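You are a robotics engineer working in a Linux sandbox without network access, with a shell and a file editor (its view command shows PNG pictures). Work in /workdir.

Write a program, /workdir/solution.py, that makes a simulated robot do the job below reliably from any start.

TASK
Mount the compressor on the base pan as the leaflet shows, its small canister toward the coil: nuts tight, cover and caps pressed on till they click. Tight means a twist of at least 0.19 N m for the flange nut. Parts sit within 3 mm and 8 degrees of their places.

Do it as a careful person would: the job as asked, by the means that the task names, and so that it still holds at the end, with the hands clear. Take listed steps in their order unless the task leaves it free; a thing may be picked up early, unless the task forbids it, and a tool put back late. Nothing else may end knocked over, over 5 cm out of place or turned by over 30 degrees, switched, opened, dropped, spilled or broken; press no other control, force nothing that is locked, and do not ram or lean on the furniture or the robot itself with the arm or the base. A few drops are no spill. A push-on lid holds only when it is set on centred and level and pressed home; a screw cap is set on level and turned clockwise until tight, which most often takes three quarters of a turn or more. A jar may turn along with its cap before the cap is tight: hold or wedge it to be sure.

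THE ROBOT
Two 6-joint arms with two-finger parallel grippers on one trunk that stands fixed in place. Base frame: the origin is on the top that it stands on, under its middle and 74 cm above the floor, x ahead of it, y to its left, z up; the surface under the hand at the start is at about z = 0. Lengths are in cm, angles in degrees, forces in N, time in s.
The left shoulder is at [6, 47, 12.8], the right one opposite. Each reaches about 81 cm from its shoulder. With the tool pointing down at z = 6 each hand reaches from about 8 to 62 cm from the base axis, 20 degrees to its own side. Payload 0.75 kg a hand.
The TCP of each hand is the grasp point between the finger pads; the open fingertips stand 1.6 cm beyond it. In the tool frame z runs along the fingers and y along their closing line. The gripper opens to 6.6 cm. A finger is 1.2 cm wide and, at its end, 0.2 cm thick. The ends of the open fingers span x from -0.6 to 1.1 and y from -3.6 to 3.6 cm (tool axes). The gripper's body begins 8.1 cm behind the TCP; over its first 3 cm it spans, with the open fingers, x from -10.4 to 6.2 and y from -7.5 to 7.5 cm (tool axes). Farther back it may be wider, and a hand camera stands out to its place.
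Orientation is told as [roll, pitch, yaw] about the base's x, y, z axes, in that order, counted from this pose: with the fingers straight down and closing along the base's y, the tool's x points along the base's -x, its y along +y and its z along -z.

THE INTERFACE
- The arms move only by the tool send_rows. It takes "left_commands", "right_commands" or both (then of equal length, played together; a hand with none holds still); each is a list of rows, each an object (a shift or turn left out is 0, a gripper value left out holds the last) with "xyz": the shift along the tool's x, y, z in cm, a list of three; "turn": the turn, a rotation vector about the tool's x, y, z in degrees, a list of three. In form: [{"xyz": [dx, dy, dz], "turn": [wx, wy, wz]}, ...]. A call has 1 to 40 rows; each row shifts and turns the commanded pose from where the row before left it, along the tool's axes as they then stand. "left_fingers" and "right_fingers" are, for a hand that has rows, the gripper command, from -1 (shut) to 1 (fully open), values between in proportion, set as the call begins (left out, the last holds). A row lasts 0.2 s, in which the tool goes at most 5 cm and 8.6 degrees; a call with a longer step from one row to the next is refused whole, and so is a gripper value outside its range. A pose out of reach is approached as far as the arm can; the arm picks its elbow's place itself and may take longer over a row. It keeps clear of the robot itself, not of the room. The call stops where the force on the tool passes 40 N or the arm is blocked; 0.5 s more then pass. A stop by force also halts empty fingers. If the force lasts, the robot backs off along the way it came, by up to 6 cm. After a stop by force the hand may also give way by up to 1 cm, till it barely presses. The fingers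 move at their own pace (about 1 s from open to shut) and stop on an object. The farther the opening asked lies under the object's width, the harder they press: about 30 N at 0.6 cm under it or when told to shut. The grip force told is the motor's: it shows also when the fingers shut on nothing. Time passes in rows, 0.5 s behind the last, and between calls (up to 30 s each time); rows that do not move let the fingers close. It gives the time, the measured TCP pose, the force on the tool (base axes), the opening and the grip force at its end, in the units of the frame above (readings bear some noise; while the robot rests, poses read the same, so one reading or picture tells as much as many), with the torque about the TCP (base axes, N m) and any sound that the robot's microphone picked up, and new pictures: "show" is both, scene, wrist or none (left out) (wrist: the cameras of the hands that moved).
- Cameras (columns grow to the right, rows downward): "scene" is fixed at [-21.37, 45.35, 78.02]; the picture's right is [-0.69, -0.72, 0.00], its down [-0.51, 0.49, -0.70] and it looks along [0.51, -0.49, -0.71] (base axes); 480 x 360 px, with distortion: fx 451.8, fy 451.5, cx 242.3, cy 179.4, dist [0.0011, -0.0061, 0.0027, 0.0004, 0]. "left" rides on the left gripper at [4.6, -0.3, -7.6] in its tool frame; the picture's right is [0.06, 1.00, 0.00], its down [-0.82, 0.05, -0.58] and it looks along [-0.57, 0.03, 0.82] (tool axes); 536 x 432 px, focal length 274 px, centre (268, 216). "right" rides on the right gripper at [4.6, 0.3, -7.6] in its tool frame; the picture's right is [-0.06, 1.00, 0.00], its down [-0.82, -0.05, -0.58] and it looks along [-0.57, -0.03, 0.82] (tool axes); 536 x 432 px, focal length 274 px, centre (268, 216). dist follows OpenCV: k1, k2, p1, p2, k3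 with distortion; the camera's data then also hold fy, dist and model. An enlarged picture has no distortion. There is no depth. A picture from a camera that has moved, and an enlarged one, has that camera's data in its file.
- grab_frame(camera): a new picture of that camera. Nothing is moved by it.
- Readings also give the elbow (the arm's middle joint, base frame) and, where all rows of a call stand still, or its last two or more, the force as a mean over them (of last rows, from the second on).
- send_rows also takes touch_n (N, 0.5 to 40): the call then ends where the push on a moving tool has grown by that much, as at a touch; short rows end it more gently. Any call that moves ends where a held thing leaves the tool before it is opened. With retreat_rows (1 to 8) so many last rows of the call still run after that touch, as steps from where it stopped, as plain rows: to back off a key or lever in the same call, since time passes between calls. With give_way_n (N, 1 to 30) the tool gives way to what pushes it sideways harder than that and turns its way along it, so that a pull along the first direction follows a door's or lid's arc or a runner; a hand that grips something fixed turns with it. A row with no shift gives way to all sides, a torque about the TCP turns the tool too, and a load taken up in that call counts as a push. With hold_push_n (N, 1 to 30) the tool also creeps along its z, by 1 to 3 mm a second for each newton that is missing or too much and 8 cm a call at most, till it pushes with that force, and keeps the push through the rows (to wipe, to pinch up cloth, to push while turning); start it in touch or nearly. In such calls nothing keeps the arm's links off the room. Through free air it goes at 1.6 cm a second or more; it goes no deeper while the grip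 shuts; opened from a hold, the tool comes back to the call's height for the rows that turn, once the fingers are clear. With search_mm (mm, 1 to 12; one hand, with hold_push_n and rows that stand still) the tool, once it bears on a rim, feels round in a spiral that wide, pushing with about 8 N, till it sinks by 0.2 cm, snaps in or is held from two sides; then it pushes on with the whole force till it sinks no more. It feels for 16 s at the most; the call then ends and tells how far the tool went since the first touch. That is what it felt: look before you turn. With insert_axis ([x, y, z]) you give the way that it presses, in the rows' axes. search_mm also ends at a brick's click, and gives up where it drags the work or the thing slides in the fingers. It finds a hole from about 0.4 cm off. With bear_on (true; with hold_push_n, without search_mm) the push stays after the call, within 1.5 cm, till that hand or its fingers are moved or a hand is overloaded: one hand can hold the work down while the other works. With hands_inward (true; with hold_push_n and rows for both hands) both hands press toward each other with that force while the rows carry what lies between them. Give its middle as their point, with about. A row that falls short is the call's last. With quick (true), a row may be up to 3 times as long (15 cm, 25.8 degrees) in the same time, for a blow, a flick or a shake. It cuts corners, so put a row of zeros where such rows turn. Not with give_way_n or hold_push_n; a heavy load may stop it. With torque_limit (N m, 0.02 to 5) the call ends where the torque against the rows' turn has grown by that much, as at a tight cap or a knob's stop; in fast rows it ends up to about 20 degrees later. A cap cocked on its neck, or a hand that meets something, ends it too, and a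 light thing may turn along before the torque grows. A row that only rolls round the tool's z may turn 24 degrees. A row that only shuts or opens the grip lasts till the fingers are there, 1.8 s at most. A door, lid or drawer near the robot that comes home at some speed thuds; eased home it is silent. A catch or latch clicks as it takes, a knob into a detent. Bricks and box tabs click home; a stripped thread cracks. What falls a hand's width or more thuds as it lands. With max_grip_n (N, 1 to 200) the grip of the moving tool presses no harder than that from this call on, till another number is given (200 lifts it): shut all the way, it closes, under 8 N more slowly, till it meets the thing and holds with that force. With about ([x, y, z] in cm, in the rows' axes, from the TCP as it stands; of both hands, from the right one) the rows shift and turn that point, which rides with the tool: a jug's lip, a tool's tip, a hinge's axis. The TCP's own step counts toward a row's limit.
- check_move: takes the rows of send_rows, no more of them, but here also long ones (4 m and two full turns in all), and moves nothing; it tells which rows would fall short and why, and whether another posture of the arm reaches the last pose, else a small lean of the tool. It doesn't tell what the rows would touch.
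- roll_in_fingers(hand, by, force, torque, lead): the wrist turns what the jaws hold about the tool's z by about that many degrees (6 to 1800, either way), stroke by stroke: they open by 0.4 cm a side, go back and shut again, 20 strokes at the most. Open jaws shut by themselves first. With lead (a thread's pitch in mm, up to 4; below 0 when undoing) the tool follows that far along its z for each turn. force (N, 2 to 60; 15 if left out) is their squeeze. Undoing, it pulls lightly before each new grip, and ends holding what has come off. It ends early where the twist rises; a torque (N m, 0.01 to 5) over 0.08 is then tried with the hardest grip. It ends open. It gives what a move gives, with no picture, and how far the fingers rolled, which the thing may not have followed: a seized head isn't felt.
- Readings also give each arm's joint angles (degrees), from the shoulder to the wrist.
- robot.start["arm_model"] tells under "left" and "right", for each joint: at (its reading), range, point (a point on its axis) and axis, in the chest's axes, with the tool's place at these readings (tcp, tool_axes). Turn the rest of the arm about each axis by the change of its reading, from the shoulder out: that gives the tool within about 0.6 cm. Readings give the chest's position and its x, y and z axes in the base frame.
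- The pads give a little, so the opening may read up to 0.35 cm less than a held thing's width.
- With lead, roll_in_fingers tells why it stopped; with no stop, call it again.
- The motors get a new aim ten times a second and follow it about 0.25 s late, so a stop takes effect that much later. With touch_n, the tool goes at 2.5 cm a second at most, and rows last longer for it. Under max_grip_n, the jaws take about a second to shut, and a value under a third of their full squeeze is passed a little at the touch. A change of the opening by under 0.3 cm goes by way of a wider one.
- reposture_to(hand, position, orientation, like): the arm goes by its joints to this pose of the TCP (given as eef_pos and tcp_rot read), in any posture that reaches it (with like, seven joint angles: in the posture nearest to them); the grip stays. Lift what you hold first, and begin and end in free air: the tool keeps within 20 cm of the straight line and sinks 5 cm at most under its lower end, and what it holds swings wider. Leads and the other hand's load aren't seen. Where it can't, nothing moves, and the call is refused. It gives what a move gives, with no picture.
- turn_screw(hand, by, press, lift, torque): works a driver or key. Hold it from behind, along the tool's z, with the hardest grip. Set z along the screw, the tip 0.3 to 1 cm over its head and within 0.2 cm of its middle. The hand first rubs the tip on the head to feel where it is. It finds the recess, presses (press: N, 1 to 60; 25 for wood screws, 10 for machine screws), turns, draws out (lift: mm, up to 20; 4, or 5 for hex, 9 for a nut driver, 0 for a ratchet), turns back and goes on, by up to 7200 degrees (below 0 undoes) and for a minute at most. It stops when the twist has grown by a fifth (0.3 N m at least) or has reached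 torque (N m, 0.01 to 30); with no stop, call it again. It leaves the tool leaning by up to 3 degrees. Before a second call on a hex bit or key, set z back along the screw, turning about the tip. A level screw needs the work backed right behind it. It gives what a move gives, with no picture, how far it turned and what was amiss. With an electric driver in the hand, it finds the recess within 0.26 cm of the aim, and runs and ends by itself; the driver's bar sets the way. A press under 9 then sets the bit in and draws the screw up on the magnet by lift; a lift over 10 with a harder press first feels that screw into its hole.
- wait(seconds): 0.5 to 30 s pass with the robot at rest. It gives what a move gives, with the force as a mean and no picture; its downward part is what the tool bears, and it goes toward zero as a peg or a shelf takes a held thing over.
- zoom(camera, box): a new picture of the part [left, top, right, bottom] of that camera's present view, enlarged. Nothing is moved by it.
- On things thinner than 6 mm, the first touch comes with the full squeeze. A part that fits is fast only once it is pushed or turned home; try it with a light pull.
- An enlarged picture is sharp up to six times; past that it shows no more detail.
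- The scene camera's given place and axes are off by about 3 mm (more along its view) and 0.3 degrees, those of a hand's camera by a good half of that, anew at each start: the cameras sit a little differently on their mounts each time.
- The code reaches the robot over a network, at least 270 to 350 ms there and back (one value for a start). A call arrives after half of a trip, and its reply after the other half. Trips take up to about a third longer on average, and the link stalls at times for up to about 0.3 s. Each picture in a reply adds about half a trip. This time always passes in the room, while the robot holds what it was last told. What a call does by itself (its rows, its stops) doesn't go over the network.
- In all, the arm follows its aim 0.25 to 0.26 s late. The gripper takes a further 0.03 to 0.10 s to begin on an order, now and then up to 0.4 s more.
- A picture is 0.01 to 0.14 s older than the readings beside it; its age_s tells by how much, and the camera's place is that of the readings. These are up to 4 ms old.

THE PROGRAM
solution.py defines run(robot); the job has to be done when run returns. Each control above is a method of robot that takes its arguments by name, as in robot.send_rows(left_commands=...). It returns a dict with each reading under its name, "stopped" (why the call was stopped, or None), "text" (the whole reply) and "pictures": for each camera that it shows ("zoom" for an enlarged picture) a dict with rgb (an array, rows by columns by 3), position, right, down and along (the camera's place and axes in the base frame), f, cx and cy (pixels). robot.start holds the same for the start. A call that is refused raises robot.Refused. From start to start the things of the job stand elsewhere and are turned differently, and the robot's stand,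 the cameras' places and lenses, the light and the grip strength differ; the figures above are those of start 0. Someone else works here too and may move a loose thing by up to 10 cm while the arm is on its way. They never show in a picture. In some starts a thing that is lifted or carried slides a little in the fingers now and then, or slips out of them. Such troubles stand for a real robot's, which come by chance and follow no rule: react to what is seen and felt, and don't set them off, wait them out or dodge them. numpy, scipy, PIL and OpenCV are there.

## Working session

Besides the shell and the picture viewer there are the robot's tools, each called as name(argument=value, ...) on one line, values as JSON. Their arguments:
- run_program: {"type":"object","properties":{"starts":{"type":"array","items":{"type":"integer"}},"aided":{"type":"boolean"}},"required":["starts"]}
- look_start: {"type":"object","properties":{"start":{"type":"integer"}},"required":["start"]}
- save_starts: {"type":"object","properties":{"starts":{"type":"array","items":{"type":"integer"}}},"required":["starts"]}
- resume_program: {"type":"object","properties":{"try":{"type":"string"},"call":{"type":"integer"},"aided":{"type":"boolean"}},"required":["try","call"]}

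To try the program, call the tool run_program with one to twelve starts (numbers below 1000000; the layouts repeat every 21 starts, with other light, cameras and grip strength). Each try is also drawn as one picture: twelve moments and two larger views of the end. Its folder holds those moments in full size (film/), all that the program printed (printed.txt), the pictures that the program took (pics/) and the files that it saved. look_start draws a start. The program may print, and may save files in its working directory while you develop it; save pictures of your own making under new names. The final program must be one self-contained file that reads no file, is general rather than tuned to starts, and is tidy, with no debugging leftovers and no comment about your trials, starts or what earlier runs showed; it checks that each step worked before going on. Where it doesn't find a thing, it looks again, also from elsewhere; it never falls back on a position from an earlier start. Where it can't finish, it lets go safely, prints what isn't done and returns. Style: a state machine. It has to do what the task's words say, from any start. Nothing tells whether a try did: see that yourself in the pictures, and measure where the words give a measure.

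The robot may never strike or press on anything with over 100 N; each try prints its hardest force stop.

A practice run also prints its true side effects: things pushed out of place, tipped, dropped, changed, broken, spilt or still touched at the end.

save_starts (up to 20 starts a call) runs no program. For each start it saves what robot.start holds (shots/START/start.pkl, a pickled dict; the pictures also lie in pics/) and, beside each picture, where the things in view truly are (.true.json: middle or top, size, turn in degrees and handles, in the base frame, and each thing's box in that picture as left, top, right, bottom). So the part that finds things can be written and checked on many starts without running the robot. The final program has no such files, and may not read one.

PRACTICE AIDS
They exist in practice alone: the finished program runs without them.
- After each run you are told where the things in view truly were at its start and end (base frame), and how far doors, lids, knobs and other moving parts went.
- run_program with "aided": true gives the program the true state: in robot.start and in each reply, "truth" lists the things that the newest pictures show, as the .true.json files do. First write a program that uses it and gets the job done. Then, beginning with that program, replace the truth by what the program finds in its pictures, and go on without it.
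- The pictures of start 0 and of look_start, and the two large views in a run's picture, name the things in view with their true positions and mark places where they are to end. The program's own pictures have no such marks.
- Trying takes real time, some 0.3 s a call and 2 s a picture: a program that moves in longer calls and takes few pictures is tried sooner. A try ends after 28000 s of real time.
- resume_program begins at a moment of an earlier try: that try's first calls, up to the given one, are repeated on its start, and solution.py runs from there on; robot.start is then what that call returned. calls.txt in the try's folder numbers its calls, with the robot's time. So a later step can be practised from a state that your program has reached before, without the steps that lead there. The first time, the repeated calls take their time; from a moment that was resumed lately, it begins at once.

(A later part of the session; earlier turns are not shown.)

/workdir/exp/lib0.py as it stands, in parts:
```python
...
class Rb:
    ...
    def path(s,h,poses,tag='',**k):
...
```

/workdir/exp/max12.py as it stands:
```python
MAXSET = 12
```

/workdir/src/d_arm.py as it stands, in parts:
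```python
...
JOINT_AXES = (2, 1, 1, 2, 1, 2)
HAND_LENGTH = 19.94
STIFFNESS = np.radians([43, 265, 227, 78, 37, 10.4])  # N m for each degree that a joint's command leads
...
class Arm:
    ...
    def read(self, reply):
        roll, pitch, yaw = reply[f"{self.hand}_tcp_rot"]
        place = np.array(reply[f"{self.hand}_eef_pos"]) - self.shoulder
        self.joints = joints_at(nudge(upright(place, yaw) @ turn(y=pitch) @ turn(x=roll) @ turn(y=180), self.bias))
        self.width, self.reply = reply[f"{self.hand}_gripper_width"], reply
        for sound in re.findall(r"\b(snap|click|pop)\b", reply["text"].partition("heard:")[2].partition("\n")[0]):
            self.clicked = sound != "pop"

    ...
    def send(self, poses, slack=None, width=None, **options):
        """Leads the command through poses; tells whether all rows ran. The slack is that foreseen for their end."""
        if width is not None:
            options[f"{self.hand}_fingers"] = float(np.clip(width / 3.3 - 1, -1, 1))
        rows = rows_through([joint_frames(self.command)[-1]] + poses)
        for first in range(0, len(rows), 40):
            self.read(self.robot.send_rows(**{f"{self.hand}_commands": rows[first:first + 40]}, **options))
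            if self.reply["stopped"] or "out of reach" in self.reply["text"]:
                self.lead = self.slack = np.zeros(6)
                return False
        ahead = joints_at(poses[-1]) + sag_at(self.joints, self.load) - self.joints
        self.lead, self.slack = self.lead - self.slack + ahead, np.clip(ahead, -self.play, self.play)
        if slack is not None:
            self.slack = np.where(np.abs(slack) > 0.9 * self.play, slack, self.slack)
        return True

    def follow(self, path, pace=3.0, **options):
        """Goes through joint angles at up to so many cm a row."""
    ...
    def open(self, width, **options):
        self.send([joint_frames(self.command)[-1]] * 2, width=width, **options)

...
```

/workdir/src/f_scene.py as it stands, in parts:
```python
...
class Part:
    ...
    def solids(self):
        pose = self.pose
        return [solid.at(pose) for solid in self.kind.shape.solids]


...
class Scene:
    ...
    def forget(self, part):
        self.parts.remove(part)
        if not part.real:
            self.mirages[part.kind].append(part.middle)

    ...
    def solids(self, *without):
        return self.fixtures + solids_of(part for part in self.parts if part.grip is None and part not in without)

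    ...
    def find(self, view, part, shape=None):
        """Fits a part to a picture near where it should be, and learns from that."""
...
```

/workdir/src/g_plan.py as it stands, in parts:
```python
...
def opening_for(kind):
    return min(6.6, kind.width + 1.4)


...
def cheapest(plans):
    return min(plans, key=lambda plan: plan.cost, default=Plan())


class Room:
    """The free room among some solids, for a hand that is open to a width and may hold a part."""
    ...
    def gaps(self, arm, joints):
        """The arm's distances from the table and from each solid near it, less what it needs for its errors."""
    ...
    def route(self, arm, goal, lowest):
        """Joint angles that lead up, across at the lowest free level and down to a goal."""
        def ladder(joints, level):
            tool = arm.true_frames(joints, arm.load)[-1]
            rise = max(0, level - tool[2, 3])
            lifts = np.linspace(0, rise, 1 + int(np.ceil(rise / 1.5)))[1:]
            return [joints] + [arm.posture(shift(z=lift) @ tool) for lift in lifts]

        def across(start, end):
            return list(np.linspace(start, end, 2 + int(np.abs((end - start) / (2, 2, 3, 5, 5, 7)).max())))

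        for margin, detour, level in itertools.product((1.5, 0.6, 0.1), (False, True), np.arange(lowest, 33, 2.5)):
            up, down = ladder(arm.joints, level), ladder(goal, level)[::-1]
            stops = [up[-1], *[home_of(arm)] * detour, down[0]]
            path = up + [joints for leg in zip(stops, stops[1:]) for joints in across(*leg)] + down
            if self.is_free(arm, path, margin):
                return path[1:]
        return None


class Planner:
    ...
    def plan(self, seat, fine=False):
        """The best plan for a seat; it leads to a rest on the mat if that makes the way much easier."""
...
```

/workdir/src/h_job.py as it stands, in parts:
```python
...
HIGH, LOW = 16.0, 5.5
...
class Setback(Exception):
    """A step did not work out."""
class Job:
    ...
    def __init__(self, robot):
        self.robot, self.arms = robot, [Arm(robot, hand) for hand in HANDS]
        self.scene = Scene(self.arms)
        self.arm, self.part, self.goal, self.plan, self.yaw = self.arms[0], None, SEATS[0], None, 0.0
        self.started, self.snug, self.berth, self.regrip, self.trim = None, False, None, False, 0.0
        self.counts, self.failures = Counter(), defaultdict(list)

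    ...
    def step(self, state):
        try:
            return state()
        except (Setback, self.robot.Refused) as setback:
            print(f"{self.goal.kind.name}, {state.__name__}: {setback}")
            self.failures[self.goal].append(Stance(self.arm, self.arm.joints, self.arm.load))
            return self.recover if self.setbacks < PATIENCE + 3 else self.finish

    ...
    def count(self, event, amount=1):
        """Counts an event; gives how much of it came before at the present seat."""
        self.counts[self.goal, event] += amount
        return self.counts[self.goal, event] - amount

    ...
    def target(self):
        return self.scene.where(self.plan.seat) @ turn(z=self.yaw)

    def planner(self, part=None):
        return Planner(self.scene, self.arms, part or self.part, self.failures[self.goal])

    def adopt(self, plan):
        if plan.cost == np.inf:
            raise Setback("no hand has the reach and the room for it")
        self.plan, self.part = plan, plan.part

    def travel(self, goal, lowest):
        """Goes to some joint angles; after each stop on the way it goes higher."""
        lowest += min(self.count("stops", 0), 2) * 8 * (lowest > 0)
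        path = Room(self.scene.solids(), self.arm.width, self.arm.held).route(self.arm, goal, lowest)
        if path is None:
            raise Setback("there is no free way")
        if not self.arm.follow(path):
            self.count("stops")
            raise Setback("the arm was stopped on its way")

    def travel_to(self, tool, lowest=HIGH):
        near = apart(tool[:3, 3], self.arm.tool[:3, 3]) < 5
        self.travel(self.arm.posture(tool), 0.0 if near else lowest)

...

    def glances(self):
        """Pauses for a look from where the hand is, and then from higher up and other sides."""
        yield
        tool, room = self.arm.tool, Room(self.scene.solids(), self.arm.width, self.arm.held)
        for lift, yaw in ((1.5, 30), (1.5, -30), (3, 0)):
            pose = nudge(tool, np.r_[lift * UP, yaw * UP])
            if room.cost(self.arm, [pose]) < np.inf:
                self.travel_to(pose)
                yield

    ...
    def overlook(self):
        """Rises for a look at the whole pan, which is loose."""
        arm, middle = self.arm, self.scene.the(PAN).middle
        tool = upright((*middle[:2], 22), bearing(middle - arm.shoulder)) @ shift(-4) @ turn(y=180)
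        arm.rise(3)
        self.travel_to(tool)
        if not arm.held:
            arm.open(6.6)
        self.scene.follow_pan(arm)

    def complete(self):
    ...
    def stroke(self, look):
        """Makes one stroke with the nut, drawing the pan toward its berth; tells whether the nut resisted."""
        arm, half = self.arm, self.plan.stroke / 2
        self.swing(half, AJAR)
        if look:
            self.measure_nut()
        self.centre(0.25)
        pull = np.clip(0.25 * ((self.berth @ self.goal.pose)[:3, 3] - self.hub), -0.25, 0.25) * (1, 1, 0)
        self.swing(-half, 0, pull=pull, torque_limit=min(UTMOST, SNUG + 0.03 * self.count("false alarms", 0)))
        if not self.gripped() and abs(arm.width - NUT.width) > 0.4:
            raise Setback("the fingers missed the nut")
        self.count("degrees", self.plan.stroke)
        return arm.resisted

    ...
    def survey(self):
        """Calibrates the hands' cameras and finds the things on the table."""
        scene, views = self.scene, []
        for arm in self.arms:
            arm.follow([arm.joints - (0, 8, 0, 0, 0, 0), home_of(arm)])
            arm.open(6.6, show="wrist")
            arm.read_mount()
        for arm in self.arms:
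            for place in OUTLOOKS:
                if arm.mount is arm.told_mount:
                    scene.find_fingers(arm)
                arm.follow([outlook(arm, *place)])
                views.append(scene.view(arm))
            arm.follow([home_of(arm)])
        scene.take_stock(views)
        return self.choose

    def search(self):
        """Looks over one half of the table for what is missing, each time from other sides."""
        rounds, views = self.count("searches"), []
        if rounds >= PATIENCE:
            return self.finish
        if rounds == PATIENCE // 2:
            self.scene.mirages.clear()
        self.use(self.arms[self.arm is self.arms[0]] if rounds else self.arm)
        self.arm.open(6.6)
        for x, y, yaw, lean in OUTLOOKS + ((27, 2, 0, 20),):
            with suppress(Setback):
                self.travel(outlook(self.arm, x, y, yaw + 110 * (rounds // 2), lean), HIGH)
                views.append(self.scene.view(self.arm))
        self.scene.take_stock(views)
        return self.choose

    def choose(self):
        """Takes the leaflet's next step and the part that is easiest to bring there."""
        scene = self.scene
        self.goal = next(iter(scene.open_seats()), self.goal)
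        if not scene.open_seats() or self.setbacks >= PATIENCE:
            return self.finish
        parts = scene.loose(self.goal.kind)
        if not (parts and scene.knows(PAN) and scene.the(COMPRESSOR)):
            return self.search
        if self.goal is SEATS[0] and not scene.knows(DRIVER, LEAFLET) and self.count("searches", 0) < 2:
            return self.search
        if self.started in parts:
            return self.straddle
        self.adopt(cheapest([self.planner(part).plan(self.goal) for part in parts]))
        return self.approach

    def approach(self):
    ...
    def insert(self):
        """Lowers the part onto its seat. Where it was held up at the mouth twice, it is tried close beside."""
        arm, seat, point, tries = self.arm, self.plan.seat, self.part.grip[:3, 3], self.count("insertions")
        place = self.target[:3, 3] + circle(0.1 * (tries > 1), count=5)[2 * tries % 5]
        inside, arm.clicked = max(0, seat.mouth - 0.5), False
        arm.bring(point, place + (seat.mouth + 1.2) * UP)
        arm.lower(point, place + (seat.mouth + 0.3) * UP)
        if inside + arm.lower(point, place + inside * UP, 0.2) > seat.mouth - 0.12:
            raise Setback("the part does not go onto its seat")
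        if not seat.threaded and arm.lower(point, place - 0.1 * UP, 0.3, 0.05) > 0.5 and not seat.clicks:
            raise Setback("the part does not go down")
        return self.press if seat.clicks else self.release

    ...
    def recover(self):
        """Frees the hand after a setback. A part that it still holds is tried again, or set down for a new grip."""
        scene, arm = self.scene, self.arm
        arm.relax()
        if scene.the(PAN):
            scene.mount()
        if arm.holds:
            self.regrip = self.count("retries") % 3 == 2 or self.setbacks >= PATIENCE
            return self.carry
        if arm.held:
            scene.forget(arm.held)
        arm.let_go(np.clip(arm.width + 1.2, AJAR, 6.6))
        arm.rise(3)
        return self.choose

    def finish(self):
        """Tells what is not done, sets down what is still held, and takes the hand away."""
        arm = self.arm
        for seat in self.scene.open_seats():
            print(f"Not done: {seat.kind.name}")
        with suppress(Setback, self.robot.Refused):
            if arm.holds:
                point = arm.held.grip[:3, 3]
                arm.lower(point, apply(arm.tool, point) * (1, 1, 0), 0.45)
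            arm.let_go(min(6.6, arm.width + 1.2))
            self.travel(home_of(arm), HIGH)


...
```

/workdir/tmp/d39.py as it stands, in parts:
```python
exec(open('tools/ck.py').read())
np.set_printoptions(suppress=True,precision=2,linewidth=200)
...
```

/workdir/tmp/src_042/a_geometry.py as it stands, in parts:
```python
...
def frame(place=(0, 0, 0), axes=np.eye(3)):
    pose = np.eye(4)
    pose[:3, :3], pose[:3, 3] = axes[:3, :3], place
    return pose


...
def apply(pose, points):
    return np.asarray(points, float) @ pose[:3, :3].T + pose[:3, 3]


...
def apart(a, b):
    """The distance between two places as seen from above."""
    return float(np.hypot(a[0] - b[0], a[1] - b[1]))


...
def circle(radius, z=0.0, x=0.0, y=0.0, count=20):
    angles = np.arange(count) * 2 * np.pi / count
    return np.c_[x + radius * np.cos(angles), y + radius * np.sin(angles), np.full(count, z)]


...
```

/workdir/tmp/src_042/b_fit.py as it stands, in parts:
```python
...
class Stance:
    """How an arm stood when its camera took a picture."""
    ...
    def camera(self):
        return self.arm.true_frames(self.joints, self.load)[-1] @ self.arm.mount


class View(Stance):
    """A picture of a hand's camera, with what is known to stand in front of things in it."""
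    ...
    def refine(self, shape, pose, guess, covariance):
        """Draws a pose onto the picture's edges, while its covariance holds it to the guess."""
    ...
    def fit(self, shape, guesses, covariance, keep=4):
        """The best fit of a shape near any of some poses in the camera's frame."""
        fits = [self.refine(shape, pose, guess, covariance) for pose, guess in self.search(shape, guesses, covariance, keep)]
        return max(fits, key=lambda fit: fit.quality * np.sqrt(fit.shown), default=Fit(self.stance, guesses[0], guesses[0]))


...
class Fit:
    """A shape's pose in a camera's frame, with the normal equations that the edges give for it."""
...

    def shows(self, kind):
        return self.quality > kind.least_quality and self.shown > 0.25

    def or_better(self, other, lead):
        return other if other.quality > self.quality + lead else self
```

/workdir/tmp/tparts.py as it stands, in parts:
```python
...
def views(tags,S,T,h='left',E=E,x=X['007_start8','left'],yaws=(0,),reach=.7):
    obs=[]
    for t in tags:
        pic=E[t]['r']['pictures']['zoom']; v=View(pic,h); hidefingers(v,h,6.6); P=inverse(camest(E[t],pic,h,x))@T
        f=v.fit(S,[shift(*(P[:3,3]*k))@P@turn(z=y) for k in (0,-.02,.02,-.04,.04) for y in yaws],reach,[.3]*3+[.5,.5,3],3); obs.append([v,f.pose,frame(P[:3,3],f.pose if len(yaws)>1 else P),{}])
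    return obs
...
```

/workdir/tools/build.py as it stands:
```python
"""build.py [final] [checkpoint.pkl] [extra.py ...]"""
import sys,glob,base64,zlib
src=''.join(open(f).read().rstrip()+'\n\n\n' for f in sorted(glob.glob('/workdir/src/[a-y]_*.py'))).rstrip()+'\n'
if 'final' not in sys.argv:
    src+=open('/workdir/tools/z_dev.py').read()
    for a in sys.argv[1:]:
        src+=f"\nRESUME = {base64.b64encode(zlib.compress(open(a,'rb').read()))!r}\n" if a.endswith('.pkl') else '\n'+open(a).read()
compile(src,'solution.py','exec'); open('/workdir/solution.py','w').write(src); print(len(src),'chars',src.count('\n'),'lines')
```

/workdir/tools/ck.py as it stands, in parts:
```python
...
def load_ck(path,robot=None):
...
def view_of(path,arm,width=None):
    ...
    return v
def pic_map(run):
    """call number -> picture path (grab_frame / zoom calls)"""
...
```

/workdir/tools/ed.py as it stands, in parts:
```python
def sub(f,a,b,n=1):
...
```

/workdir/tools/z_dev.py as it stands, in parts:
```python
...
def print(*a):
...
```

```bash
cd /workdir && W=190 tools/lg 048_start33 262 400 | grep -v -E "STATE (recover|release|check|choose)" | head -64; tools/mv 048_start33 274 284 | cut -c1-150
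```

```text
[263] lower 9 miss [0. -0. 0.01] lead [0.1 0.47 0.8 0.18 -0.53 -0.16]
[266] fit compressor q0.68 s0.80 at[22.49 20.66 0.09] yaw97.7 tilt0.1 truth[22.2, 20.0, 6.4] yaw8.0 tilt0 err[0.3 0.67 0.09]
[266] STATE carry compressor left w5.51
[269] fit compressor q0.66 s0.80 at[22.36 20.78 2.2 ] yaw97.9 tilt0.7 truth[22.1, 20.1, 8.5] yaw9.0 tilt1 err[0.32 0.63 0.1 ]
[269] fit compressor q0.65 s0.80 at[22.36 20.79 2.2 ] yaw97.9 tilt0.7 truth[22.1, 20.1, 8.5] yaw9.0 tilt1 err[0.32 0.63 0.1 ]
[270] STATE align compressor left w5.51
[272] fit landmark q0.71 s0.52 at[31.11 -5.23 0.29] yaw-0.2 tilt0.2 
[274] fit compressor q0.68 s0.79 at[26.93 -6.94 4.25] yaw-0.0 tilt1.0 truth[26.4, -7.1, 10.7] yaw-90.0 tilt1 err[0.61 0.08 -0.05]
[274] fit compressor q0.51 s0.80 at[26.97 -6.93 4.2 ] yaw-0.4 tilt1.0 truth[26.4, -7.1, 10.7] yaw-90.0 tilt1 err[0.66 0.09 -0.1 ]
[274] STATE insert compressor left w5.51
[280] lower 5 miss [-0.02 -0.01 -0.03] lead [-0.31 -0.27 -0.22 0.05 0.29 -0.49]
[284] lower 4 miss [-0.06 0.2 -0.66] lead [-0.21 -0.52 1.36 -0.01 -0.5 -0.23]
[284] PRINT compressor, insert: the part does not go onto its seat
[285] STATE carry compressor left w5.51
[288] fit compressor q0.66 s0.79 at[29.22 -5.63 6.16] yaw-0.6 tilt1.1 truth[28.7, -5.7, 12.6] yaw-90.0 tilt1 err[0.61 -0.01 -0.04]
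[288] fit compressor q0.62 s0.79 at[29.24 -5.63 6.14] yaw-0.8 tilt1.3 truth[28.7, -5.7, 12.6] yaw-90.0 tilt1 err[0.67 -0.02 -0.06]
[289] STATE align compressor left w5.51
[291] fit landmark q0.69 s0.50 at[31.04 -5.19 0.14] yaw-0.2 tilt0.1 
[293] fit compressor q0.68 s0.79 at[27.02 -6.85 4.49] yaw-0.6 tilt0.9 truth[26.5, -7.0, 11.0] yaw-90.0 tilt1 err[0.53 0.05 -0.12]
[293] STATE insert compressor left w5.51
[296] lower 2 miss [-0.01 0.1 -1.18] lead [-0.22 -0.55 1.55 0.02 -0.83 -0.47]
[305] lower 9 miss [-0.04 0.18 -0.77] lead [-0.31 -0.64 1.01 0.07 -0.19 -0.36]
[305] PRINT compressor, insert: the part does not go onto its seat
[306] STATE carry compressor left w5.51
[309] fit compressor q0.67 s0.79 at[29. -5.33 5.44] yaw-0.3 tilt1.8 truth[28.5, -5.5, 11.9] yaw-90.0 tilt1 err[0.56 -0.02 -0.06]
[309] fit compressor q0.64 s0.78 at[29.02 -5.32 5.42] yaw-0.5 tilt1.9 truth[28.5, -5.5, 11.9] yaw-90.0 tilt1 err[0.61 -0.01 -0.09]
[310] STATE align compressor left w5.51
[312] fit landmark q0.76 s0.50 at[31.05 -5.14 0.14] yaw-0.2 tilt0.2 
[314] fit compressor q0.69 s0.79 at[27.2 -6.94 4.65] yaw-0.4 tilt0.3 truth[26.6, -7.0, 11.1] yaw-90.0 tilt1 err[0.6 0.02 -0.05]
[314] STATE insert compressor left w5.51
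[323] lower 8 miss [-0.02 0.05 0.19] lead [-0.12 -0.2 0.14 -0.09 0. -0.23]
[326] lower 3 miss [0. 0.07 -0.59] lead [-0.2 0.1 0.92 -0.05 -0.51 -0.31]
[326] PRINT compressor, insert: the part does not go onto its seat
[327] STATE carry compressor left w5.51
[330] fit compressor q0.66 s0.79 at[29.15 -5.52 6.22] yaw0.2 tilt0.9 truth[28.6, -5.6, 12.7] yaw-89.0 tilt1 err[0.56 -0.02 -0.08]
[330] fit compressor q0.68 s0.79 at[29.16 -5.51 6.22] yaw0.1 tilt0.9 truth[28.6, -5.6, 12.7] yaw-89.0 tilt1 err[0.57 -0.01 -0.08]
[332] STATE align compressor left w5.51
[334] fit compressor q0.67 s0.79 at[49.72 53.09 1.53] yaw179.4 tilt0.7 truth[49.7, 53.4, 7.9] yaw90.0 tilt1 err[0.04 -0.23 0.03]
[334] fit compressor q0.64 s0.79 at[49.71 53.09 1.54] yaw179.4 tilt0.7 truth[49.7, 53.4, 7.9] yaw90.0 tilt1 err[0.04 -0.23 0.04]
[337] fit compressor q0.65 s0.80 at[49.7 53.09 1.37] yaw180.0 tilt0.3 truth[49.6, 53.3, 7.7] yaw91.0 tilt0 err[0.14 -0.21 0.07]
[337] fit compressor q0.65 s0.80 at[49.7 53.09 1.37] yaw180.0 tilt0.3 truth[49.6, 53.3, 7.7] yaw91.0 tilt0 err[0.14 -0.21 0.07]
[337] STATE park compressor left w5.51
[346] lower 9 miss [-0.42 -0.06 -0.65] lead [-0.16 1.57 1.69 0.09 -0.95 -0.23]
[349] STATE approach compressor left w6.65 cost0.5 stroke0.0 lean20 to seat3
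[353] fit compressor q0.86 s1.00 at[50.1 52.99 0.07] yaw-179.7 tilt0.1 truth[50.0, 53.2, 6.4] yaw91.0 tilt0 err[0.11 -0.21 0.07]
[353] STATE grasp compressor left w6.65 cost0.5 stroke0.0 lean20 to seat3
[357] fit compressor q0.80 s0.96 at[50.12 53. 0.03] yaw-179.8 tilt0.1 truth[50.0, 53.2, 6.4] yaw91.0 tilt0 err[0.13 -0.19 0.03]
[366] lower 8 miss [0.06 -0.02 -0. ] lead [-0.19 0.52 0.05 -0.23 0.55 -0.26]
[369] fit compressor q0.65 s0.79 at[50.14 53.06 0.07] yaw-179.6 tilt0.2 truth[50.0, 53.2, 6.4] yaw91.0 tilt0 err[0.14 -0.16 0.07]
[369] fit compressor q0.67 s0.79 at[50.14 53.05 0.07] yaw-179.6 tilt0.1 truth[50.0, 53.2, 6.4] yaw91.0 tilt0 err[0.14 -0.17 0.07]
[369] STATE carry compressor left w5.54
[372] fit compressor q0.67 s0.79 at[50.01 52.95 1.92] yaw-179.8 tilt0.4 truth[49.9, 53.2, 8.4] yaw91.0 tilt1 err[0.15 -0.23 -0.08]
[372] fit compressor q0.68 s0.79 at[50.01 52.94 1.92] yaw-179.9 tilt0.4 truth[49.9, 53.2, 8.4] yaw91.0 tilt1 err[0.15 -0.23 -0.08]
[374] STATE align compressor left w5.54
[376] fit landmark q0.67 s0.51 at[31.07 -5.13 0.17] yaw-0.2 tilt0.1 
[378] fit compressor q0.74 s0.79 at[26.52 -2.54 3.62] yaw-0.3 tilt0.9 truth[25.9, -2.8, 10.1] yaw-90.0 tilt1 err[0.59 0.16 -0.08]
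[378] STATE insert compressor left w5.54
[385] lower 6 miss [0.01 0.04 0.03] lead [-0.23 -0.1 0.79 -0.05 -0.15 -0.35]
[388] lower 3 miss [0.02 -0.01 -0.05] lead [0.16 -0.21 0.03 -0.12 0.33 0.06]
[392] lower 4 miss [-0.02 0.02 -0.21] lead [0.22 -0.23 1.69 0.03 -1.09 -0.46]
[393] push [0. 0. 0.] at [29.07 -4.92 2.72] F [-3.4, 11.5, -10.6] lead [0. 0. 0.77 0.04 -1.06 0.02]
[397] fit compressor q0.86 s0.96 at[29.03 -5.06 2.32] yaw-0.8 tilt0.3 truth[28.5, -5.1, 8.7] yaw-90.0 tilt0 err[0.56 0.04 0.02]
[397] STATE approach flange nut left w6.58 cost2.6 stroke0.0 lean20 to seat4
275 l rows8 [1.3 -3.33 -1.68 0. 0. 0. ] pos[29.14 -4.66 12.58] F[7.5 -22.3 -5.1] T[0.18 0.06 0.11] w5.51 g28.9
 glide [2.13 1.77 0.29] went [2.16 1.69 0.42 1.19 0.55 -0.41] lead [0.33 -1.8 0.08 0.33 -0.33 0.76]
276 l rows1 [-0.01 0.03 0.32 0. 0. 0. ] pos[29.17 -4.7 12.61] F[7.1 -18.6 -4.6] T[0.17 0.05 0.1] w5.51 g28.7
 glide [0.02 -0.03 -0.25] went [0.03 -0.04 0.03 -0.33 -0.15 -0.12] lead [0.29 -0.81 0.57 -0.13 -0.1 0.17]
277 l rows1 [-0.03 0.01 0.21 0. 0. 0. ] pos[29.17 -4.63 12.19] F[4.3 -11.9 -7.7] T[0.01 0.02 0.08] w5.51 g28.9
 glide [-0. 0. -0.25] went [-0. 0.07 -0.42 0.19 0.12 0.03] lead [0.25 -0.81 0.18 -0.09 0.06 0.17]
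278 l rows1 [-0.07 0.12 0.33 0. 0. 0. ] pos[29.18 -4.65 11.92] F[6.8 -19.7 -5.4] T[0.17 0.05 0.01] w5.51 g28.6
 glide [0.01 -0.04 -0.25] went [0.01 -0.02 -0.27 -0.06 -0.08 -0.09] lead [0.16 -0.64 -0. -0.12 0.18 -0.01]
279 l rows1 [-0.1 0.14 0.29 0. 0. 0. ] pos[29.19 -4.62 11.62] F[7.4 -19.1 -4.6] T[0.13 0.11 -0.01] w5.51 g29.3
 glide [-0. -0.03 -0.25] went [0.01 0.03 -0.3 -0. -0. -0.09] lead [-0.01 -0.45 -0.34 -0.09 0.35 -0.26]
280 l rows1 [-0.15 0.24 0.24 0. 0. 0. ] pos[29.2 -4.67 11.58] F[7.0 -16.5 -3.7] T[0.19 0.11 -0.09] w5.51 g28.9
 glide [-0.01 -0.04 -0.15] went [0.01 -0.05 -0.04 -0.22 0.03 0.08] lead [-0.31 -0.27 -0.22 0.05 0.29 -0.49]
281 l rows1 [-0.04 0.04 0.19 0. 0. 0. ] pos[29.2 -4.68 11.43] F[4.9 -13.6 -5.1] T[0.19 0.11 -0.1] w5.51 g28.7
 glide [-0.01 -0.01 -0.2 ] went [-0. -0.01 -0.15 -0. 0. 0.01] lead [-0.3 -0.7 0.7 0.06 -0.24 -0.34]
282 l rows1 [-0.03 0.01 0.18 0. 0. 0. ] pos[29.2 -4.71 11.44] F[5.3 -12.2 -6.0] T[0.14 0.13 -0.08] w5.51 g28.3
 glide [-0.01 -0. -0.2 ] went [-0. -0.03 0.01 -0.05 -0.08 0. ] lead [-0.27 -0.71 1.09 -0. -0.54 -0.36]
283 l rows1 [-0.02 0. 0.19 0. 0. 0. ] pos[29.2 -4.79 11.43] F[6.2 -14.4 -3.6] T[0.19 0.13 -0.07] w5.51 g28.7
 glide [-0. 0. -0.2] went [-0. -0.08 -0.01 -0.27 -0.06 -0.02] lead [-0.24 -0.64 1.3 0.04 -0.53 -0.35]
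284 l rows1 [-0.02 0. 0.19 0. 0. 0. ] pos[29.21 -4.82 11.4] F[7.5 -15.4 -0.5] T[0.06 0.08 -0.08] w5.51 g28.5
 glide [-0. 0. -0.2] went [0.01 -0.03 -0.03 -0.19 -0.11 0.09] lead [-0.21 -0.52 1.36 -0.01 -0.5 -0.23]
```

```bash
cd /workdir && tools/mv 048_start30 352 358 | cut -c1-210; tools/mv 048_start22 760 765 | cut -c1-210; W=200 tools/lg 048_start32 1200 1213|tail -5; tools/mv 048_start32 1209 1213 | cut -c1-150; grep -h "STATE.*flange" runs/048_start27/log.txt | grep -E "approach|grasp" | cut -c1-120; grep -h "fit nut driver" runs/048_start27/log.txt | cut -c1-200
```

```text
352 l rows9 [-1.25 1. 0.2 30. 1. -41.6 ] {'left_fingers': -0.2727272727272727} pos[31.71 16.94 4.25] F[4.4 -4.7 -2.8] T[0.01 0.07 -0.1] w2.39 g0.8
 swing 25.0 at 25.5 e [0.17 0.33 -0.34]
353 l rows2 [1.12 0.42 -0.25 0. 0. 0. ] pos[31.72 16.67 4.57] F[0.9 -0.4 -5.7] T[-0.01 -0.1 -0.02] w2.42 g0.1
 glide [-0.13 -0.26 0.27] went [-0. -0.37 0.37 0.78 -0.24 -0.08] lead [-0.1 -0.54 -0.49 -2.39 0.57 1.79]
354 l rows9 [0.46 -1.04 0.16 -29.9 -0.7 41.6 ] {'torque_limit': 0.1 'left_fingers': -1.0} pos[32.14 15.92 5.54] F[-8.8 4.8 3.4] T[-0.1 -0.03 0.12] w1.19 g33.5
 swing -25.0 at -25.6 e [-0.26 -0.19 0.07]
355 l rows9 [-1.15 1. 0.17 30.4 1.2 -41.5 ] {'left_fingers': -0.2727272727272727} pos[31.64 16.92 4.37] F[5.0 -3.1 -2.1] T[0.04 0.06 -0.1] w2.4 g0.1
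 swing 25.0 at 25.7 e [0.11 0.26 -0.18]
356 l rows1 [1. 0.33 -0.09 0. 0. 0. ] pos[31.81 16.47 4.85] F[-0.3 1.9 -3.7] T[-0.03 -0.09 0.01] w2.4 g0.1
 glide [-0.09 -0.21 0.14] went [0.17 -0.51 0.5 0.31 0.22 -0.12] lead [-0.42 -0.41 0.17 -0.06 -0.36 -0.35]
357 l rows9 [0.18 -1.13 0.19 -29.8 -1.5 41.7 ] {'torque_limit': 0.1 'left_fingers': -1.0} pos[31.69 15.74 5.13] F[3.5 -2.1 -2.3] T[-0.01 0.03 -0.07] w0.0 g26.1 stopped in row 5 (left hand): the held t
 swing -25.0 at 15.1 e [0.08 -0.71 0.35]
358 l rows3 [0. 0. 0. 0. 0. 0.] pos[31.69 15.75 5.12] F[3.9 -3.5 -2.8] T[0.01 0.03 -0.12] w0.0 g25.7
760 r rows16 [0.35 1.58 -0.55 31.9 0.4 -84.6 ] {'right_fingers': -0.2727272727272727} pos[21.43 -0.72 4.29] F[2.2 8.6 -1.6] T[-0.08 0.03 -0.06] w2.39 g0.0
 swing 45.0 at 45.0 e [0.15 0.17 -0.19]
761 r rows1 [-0.3 -0.4 -0.25 0. 0. 0. ] pos[21.3 -0.79 4.44] F[3.3 8.3 -2.3] T[0.02 0.08 0.01] w2.39 g0.1
 glide [-0.12 -0.13 0.15] went [-0.13 -0.07 0.15 0.12 0.15 -0.13] lead [0.32 -0.8 0.73 -0.38 -0.05 0.47]
762 r rows14 [0.55 -1.16 0.92 -31.1 -1.3 84.8 ] {'torque_limit': 0.1 'right_fingers': -1.0} pos[21.16 -0.05 4.34] F[-4.4 -15.9 0.8] T[0.11 -0.09 0.09] w1.33 g25.9
 swing -45.0 at -44.9 e [0.11 -0.27 -0.05]
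763 r rows15 [0.35 1.51 -0.71 32. -0. -84.4 ] {'right_fingers': -0.2727272727272727} pos[21.48 -0.66 4.49] F[1.6 9.4 -2.2] T[-0.08 0.0 -0.03] w2.42 g0.0
 swing 45.0 at 44.7 e [0.2 0.25 0.03]
764 r rows1 [-0.39 -0.42 -0.12 0. 0. 0. ] pos[21.3 -0.86 4.55] F[3.0 8.9 -3.3] T[0.06 0.02 0.04] w2.42 g0.0
 glide [-0.16 -0.2 -0.02] went [-0.18 -0.2 0.06 0.12 0.15 -0.02] lead [0.37 -0.56 0.47 -0.47 -0. 0.67]
765 r rows14 [0.52 -1.18 1.04 -31.4 -2.1 84.5 ] {'torque_limit': 0.1 'right_fingers': -1.0} pos[22.06 -0.14 4.41] F[2.0 9.9 2.1] T[-0.05 0.04 -0.1] w0.01 g18.9 stopped in row 13 (right hand): the held
 swing -45.0 at -31.7 e [1.11 -0.17 0.04]
[1206] STATE grasp red cap right w6.57 cost1.5 stroke0.0 lean29 to seat10
[1210] fit red cap q0.99 s1.00 at[16.85 17.45 0.1 ] yaw-0.0 tilt0.1 truth[16.9, 17.4, 0.8] yaw75.0 tilt0 err[-0.05 0.05 0.05]
[1213] lower 2 miss [0.02 -0.15 -1.57] lead [0.36 1.26 -0.85 -0.15 0.31 0.39]
[1213] PRINT red cap, grasp: the fingers did not get round the part
[1213] STATE recover red cap right w2.85
1211 r rows2 [0.79 -0.89 -0.25 0. 0. 0. ] pos[17.37 16.33 4.35] F[-2.3 -13.6 0.0] T[0.07 0.01 0.04] w2.85 g0.2
 glide [-0.43 -0.02 -0.05] went [-0.62 0.05 0.05 -0.58 0.11 -0.32] lead [-0.01 1.34 -0.98 0.35 -0.25 -0.16]
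1212 r rows2 [-0.82 0.61 0.37 0. 0. 0. ] pos[17.62 16.05 3.58] F[1.8 7.3 1.4] T[-0.1 -0.02 -0.03] w2.85 g0.1
 glide [0.13 -0.04 -0.45] went [0.25 -0.28 -0.77 -0.02 -0. 0.24] lead [-0.12 0.63 -0.06 0.05 -0.01 -0.02]
1213 r rows2 [0.52 -0.46 0.41 0. 0. 0. ] pos[17.54 16.42 3.72] F[-2.4 -14.2 0.6] T[0.09 -0.02 0.04] w2.85 g0.1
 glide [-0.04 0.15 -0.45] went [-0.08 0.37 0.14 0.23 -0.06 -0.26] lead [0.36 1.26 -0.85 -0.15 0.31 0.39]
[298 542s] STATE approach flange nut left w6.59 cost2.7 stroke0.0 lean20 to seat4 cpu58
[303 572s] STATE grasp flange nut right w6.56 cost2.5 stroke0.0 lean20 to seat4 cpu60
[558 1153s] STATE approach flange nut left w6.58 cost2.3 stroke0.0 lean20 to seat5 cpu77
[563 1173s] STATE grasp flange nut right w6.59 cost2.1 stroke0.0 lean20 to seat5 cpu79
[747 1632s] STATE approach flange nut right w6.6 cost3.3 stroke0.0 lean36 to seat6 cpu91
[751 1644s] STATE approach flange nut right w6.5 cost2.9 stroke0.0 lean29 to seat6 cpu93
[755 1652s] STATE grasp flange nut right w6.56 cost2.9 stroke0.0 lean29 to seat6 cpu94
[40 78s]    fit nut driver q0.76 shown0.96 at[ 33.29 -48.76  -0.  ] yaw0.0 tilt0.2 moved[-0.04 -0.1  -0.    0.06 -0.16  0.  ] truth[33.0, -49.0, 9.3] yaw-90.0 tilt0 err[ 0.27  0.23 -0.35]
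[40 78s]    fit nut driver q0.78 shown0.99 at[ 33.1  -48.87   0.14] yaw-0.1 tilt0.1 moved[-0.19 -0.12  0.14 -0.1   0.11 -0.09] truth[33.0, -49.0, 9.3] yaw-90.0 tilt0 err[ 0.11  0.14 -0.21]
[40 78s]    fit nut driver q0.80 shown0.78 at[ 33.03 -48.61  -0.03] yaw0.1 tilt0.3 moved[-0.25  0.17 -0.03  0.12  0.34  0.12] truth[33.0, -49.0, 9.3] yaw-90.0 tilt0 err[ 0.08  0.37 -0.38]
```

```bash
cd /workdir && cp -r src tmp/src_048 && cat > tmp/e49.py <<'E'
import sys; sys.path.insert(0,'tools')
from ed import *
# A lateral check
sub('h','''            raise Setback("the part does not go onto its seat")
''','''            raise Setback("the part does not go onto its seat")
        if seat.threaded and apart(apply(arm.tool, point), self.target[:3, 3]) > 0.15:
            raise Setback("the nut has come down beside the middle of its stud")
''')
sub('h','''circle(0.1 * (tries > 1), count=5)''','''circle(0.1 * (tries > 1 and not seat.threaded), count=5)''')
# B open wide only where there is room
sub('h','''    def glances(self):''','''    def open_wide(self):
        """Opens the fingers out of the camera's way, as far as there is room."""
        arm = self.arm
        for width in np.arange(WIDEST, arm.width + 0.3, -0.7):
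            if Room(self.scene.solids(), width).gaps(arm, arm.joints).min() > 0.5:
                return arm.open(width)

    def glances(self):''')
sub('h','''        if not arm.held:
            arm.open(6.6)
''','''        if not arm.held:
            self.open_wide()
''')
sub('h','''        self.arm.open(6.6)
        for x, y, yaw, lean in''','''        for x, y, yaw, lean in''')
sub('h','''lean), HIGH)
                views.append''','''lean), HIGH)
                self.open_wide()
                views.append''')
sub('h','''        arm.open(6.6)
        self.travel_to(hover)
''','''        arm.open(min(arm.width, opening_for(part.kind)))
        self.travel_to(hover)
        self.open_wide()
''')
# C taboo by aim
sub('h','''Stance(self.arm, self.arm.joints, self.arm.load))''','''Stance(self.arm, self.aim, self.arm.load))''')
sub('h','''        self.counts, self.failures = Counter(), defaultdict(list)''','''        self.counts, self.failures, self.aim = Counter(), defaultdict(list), self.arm.joints''')
sub('h','''        lowest += min(self.count("stops", 0), 2) * 8 * (lowest > 0)
''','''        self.aim, lowest = goal, lowest + min(self.count("stops", 0), 2) * 8 * (lowest > 0)
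''')
sub('h','''        if not self.arm.follow(path):
            self.count("stops")
            raise''','''        arrived = self.arm.follow(path)
        if self.arm.held and not self.arm.holds:
            raise Setback("the part has slipped out of the fingers")
        if not arrived:
            self.count("stops")
            raise''')
# D
sub('g','(1.5, 0.6, 0.1), (False','(1.5, 0.6, 0.1, -0.15), (False')
# E
sub('b','''        return max(fits, key=lambda fit: fit.quality * np.sqrt(fit.shown), default=Fit(self.stance, guesses[0], guesses[0]))
''','''        best = max(fits, key=Fit.merit, default=Fit(self.stance, guesses[0], guesses[0]))
        beside = [self.refine(shape, frame(step) @ best.pose, best.guess, covariance) for step in circle(0.07, count=5)]
        return best.or_better(max(beside, key=Fit.merit), 0.04)
''')
sub('b','''    def shows(self, kind):''','''    def merit(self):
        return self.quality * np.sqrt(self.shown)

    def shows(self, kind):''')
# F
sub('h','''        self.adopt(cheapest([self.planner(part).plan(self.goal) for part in parts]))
        return self.approach
''','''        plan = cheapest([self.planner(part).plan(self.goal) for part in parts])
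        for part in parts if plan.cost == np.inf else ():
            scene.forget(part)
        self.adopt(plan)
        return self.approach
''')
# G
sub('h','- self.hub), -0.25, 0.25)','- self.hub), -0.4, 0.4)')
sub('d','''HAND_LENGTH = 19.94''','''HAND_LENGTH, WIDEST = 19.94, 6.6''')
E
python3 tmp/e49.py; sed -i 's/arm.open(6.6, show/arm.open(WIDEST, show/; s/AJAR, 6.6))/AJAR, WIDEST))/; s/min(6.6, /min(WIDEST, /' src/h_job.py src/g_plan.py; sed -i 's|np.clip(width / 3.3 - 1|np.clip(2 * width / WIDEST - 1|' src/d_arm.py; grep -n "6\.6" src/*.py
cat > tmp/d31.py <<'E'
exec(open('tools/ck.py').read())
job=load_ck('runs/048_start31/ck_1261_approach.pkl'); arm=job.plan.arm; part=job.part
v=view_of(pic_map('048_start31')[1265],arm,6.6)
_f=View.fit
def f(s,*a):
    r=_f(s,*a); print(r.quality,(s.camera@r.pose)[:3,3]); return r
View.fit=f
print(job.scene.find(v,part))
E
python3 tmp/d31.py
```

```text
src/d_arm.py:6:HAND_LENGTH, WIDEST = 19.94, 6.6
0.98918194 [24.792 16.631  0.029]
True
```

```bash
cd /workdir && python3 tools/build.py exp/max12.py
```

```text
100479 chars 2051 lines
```

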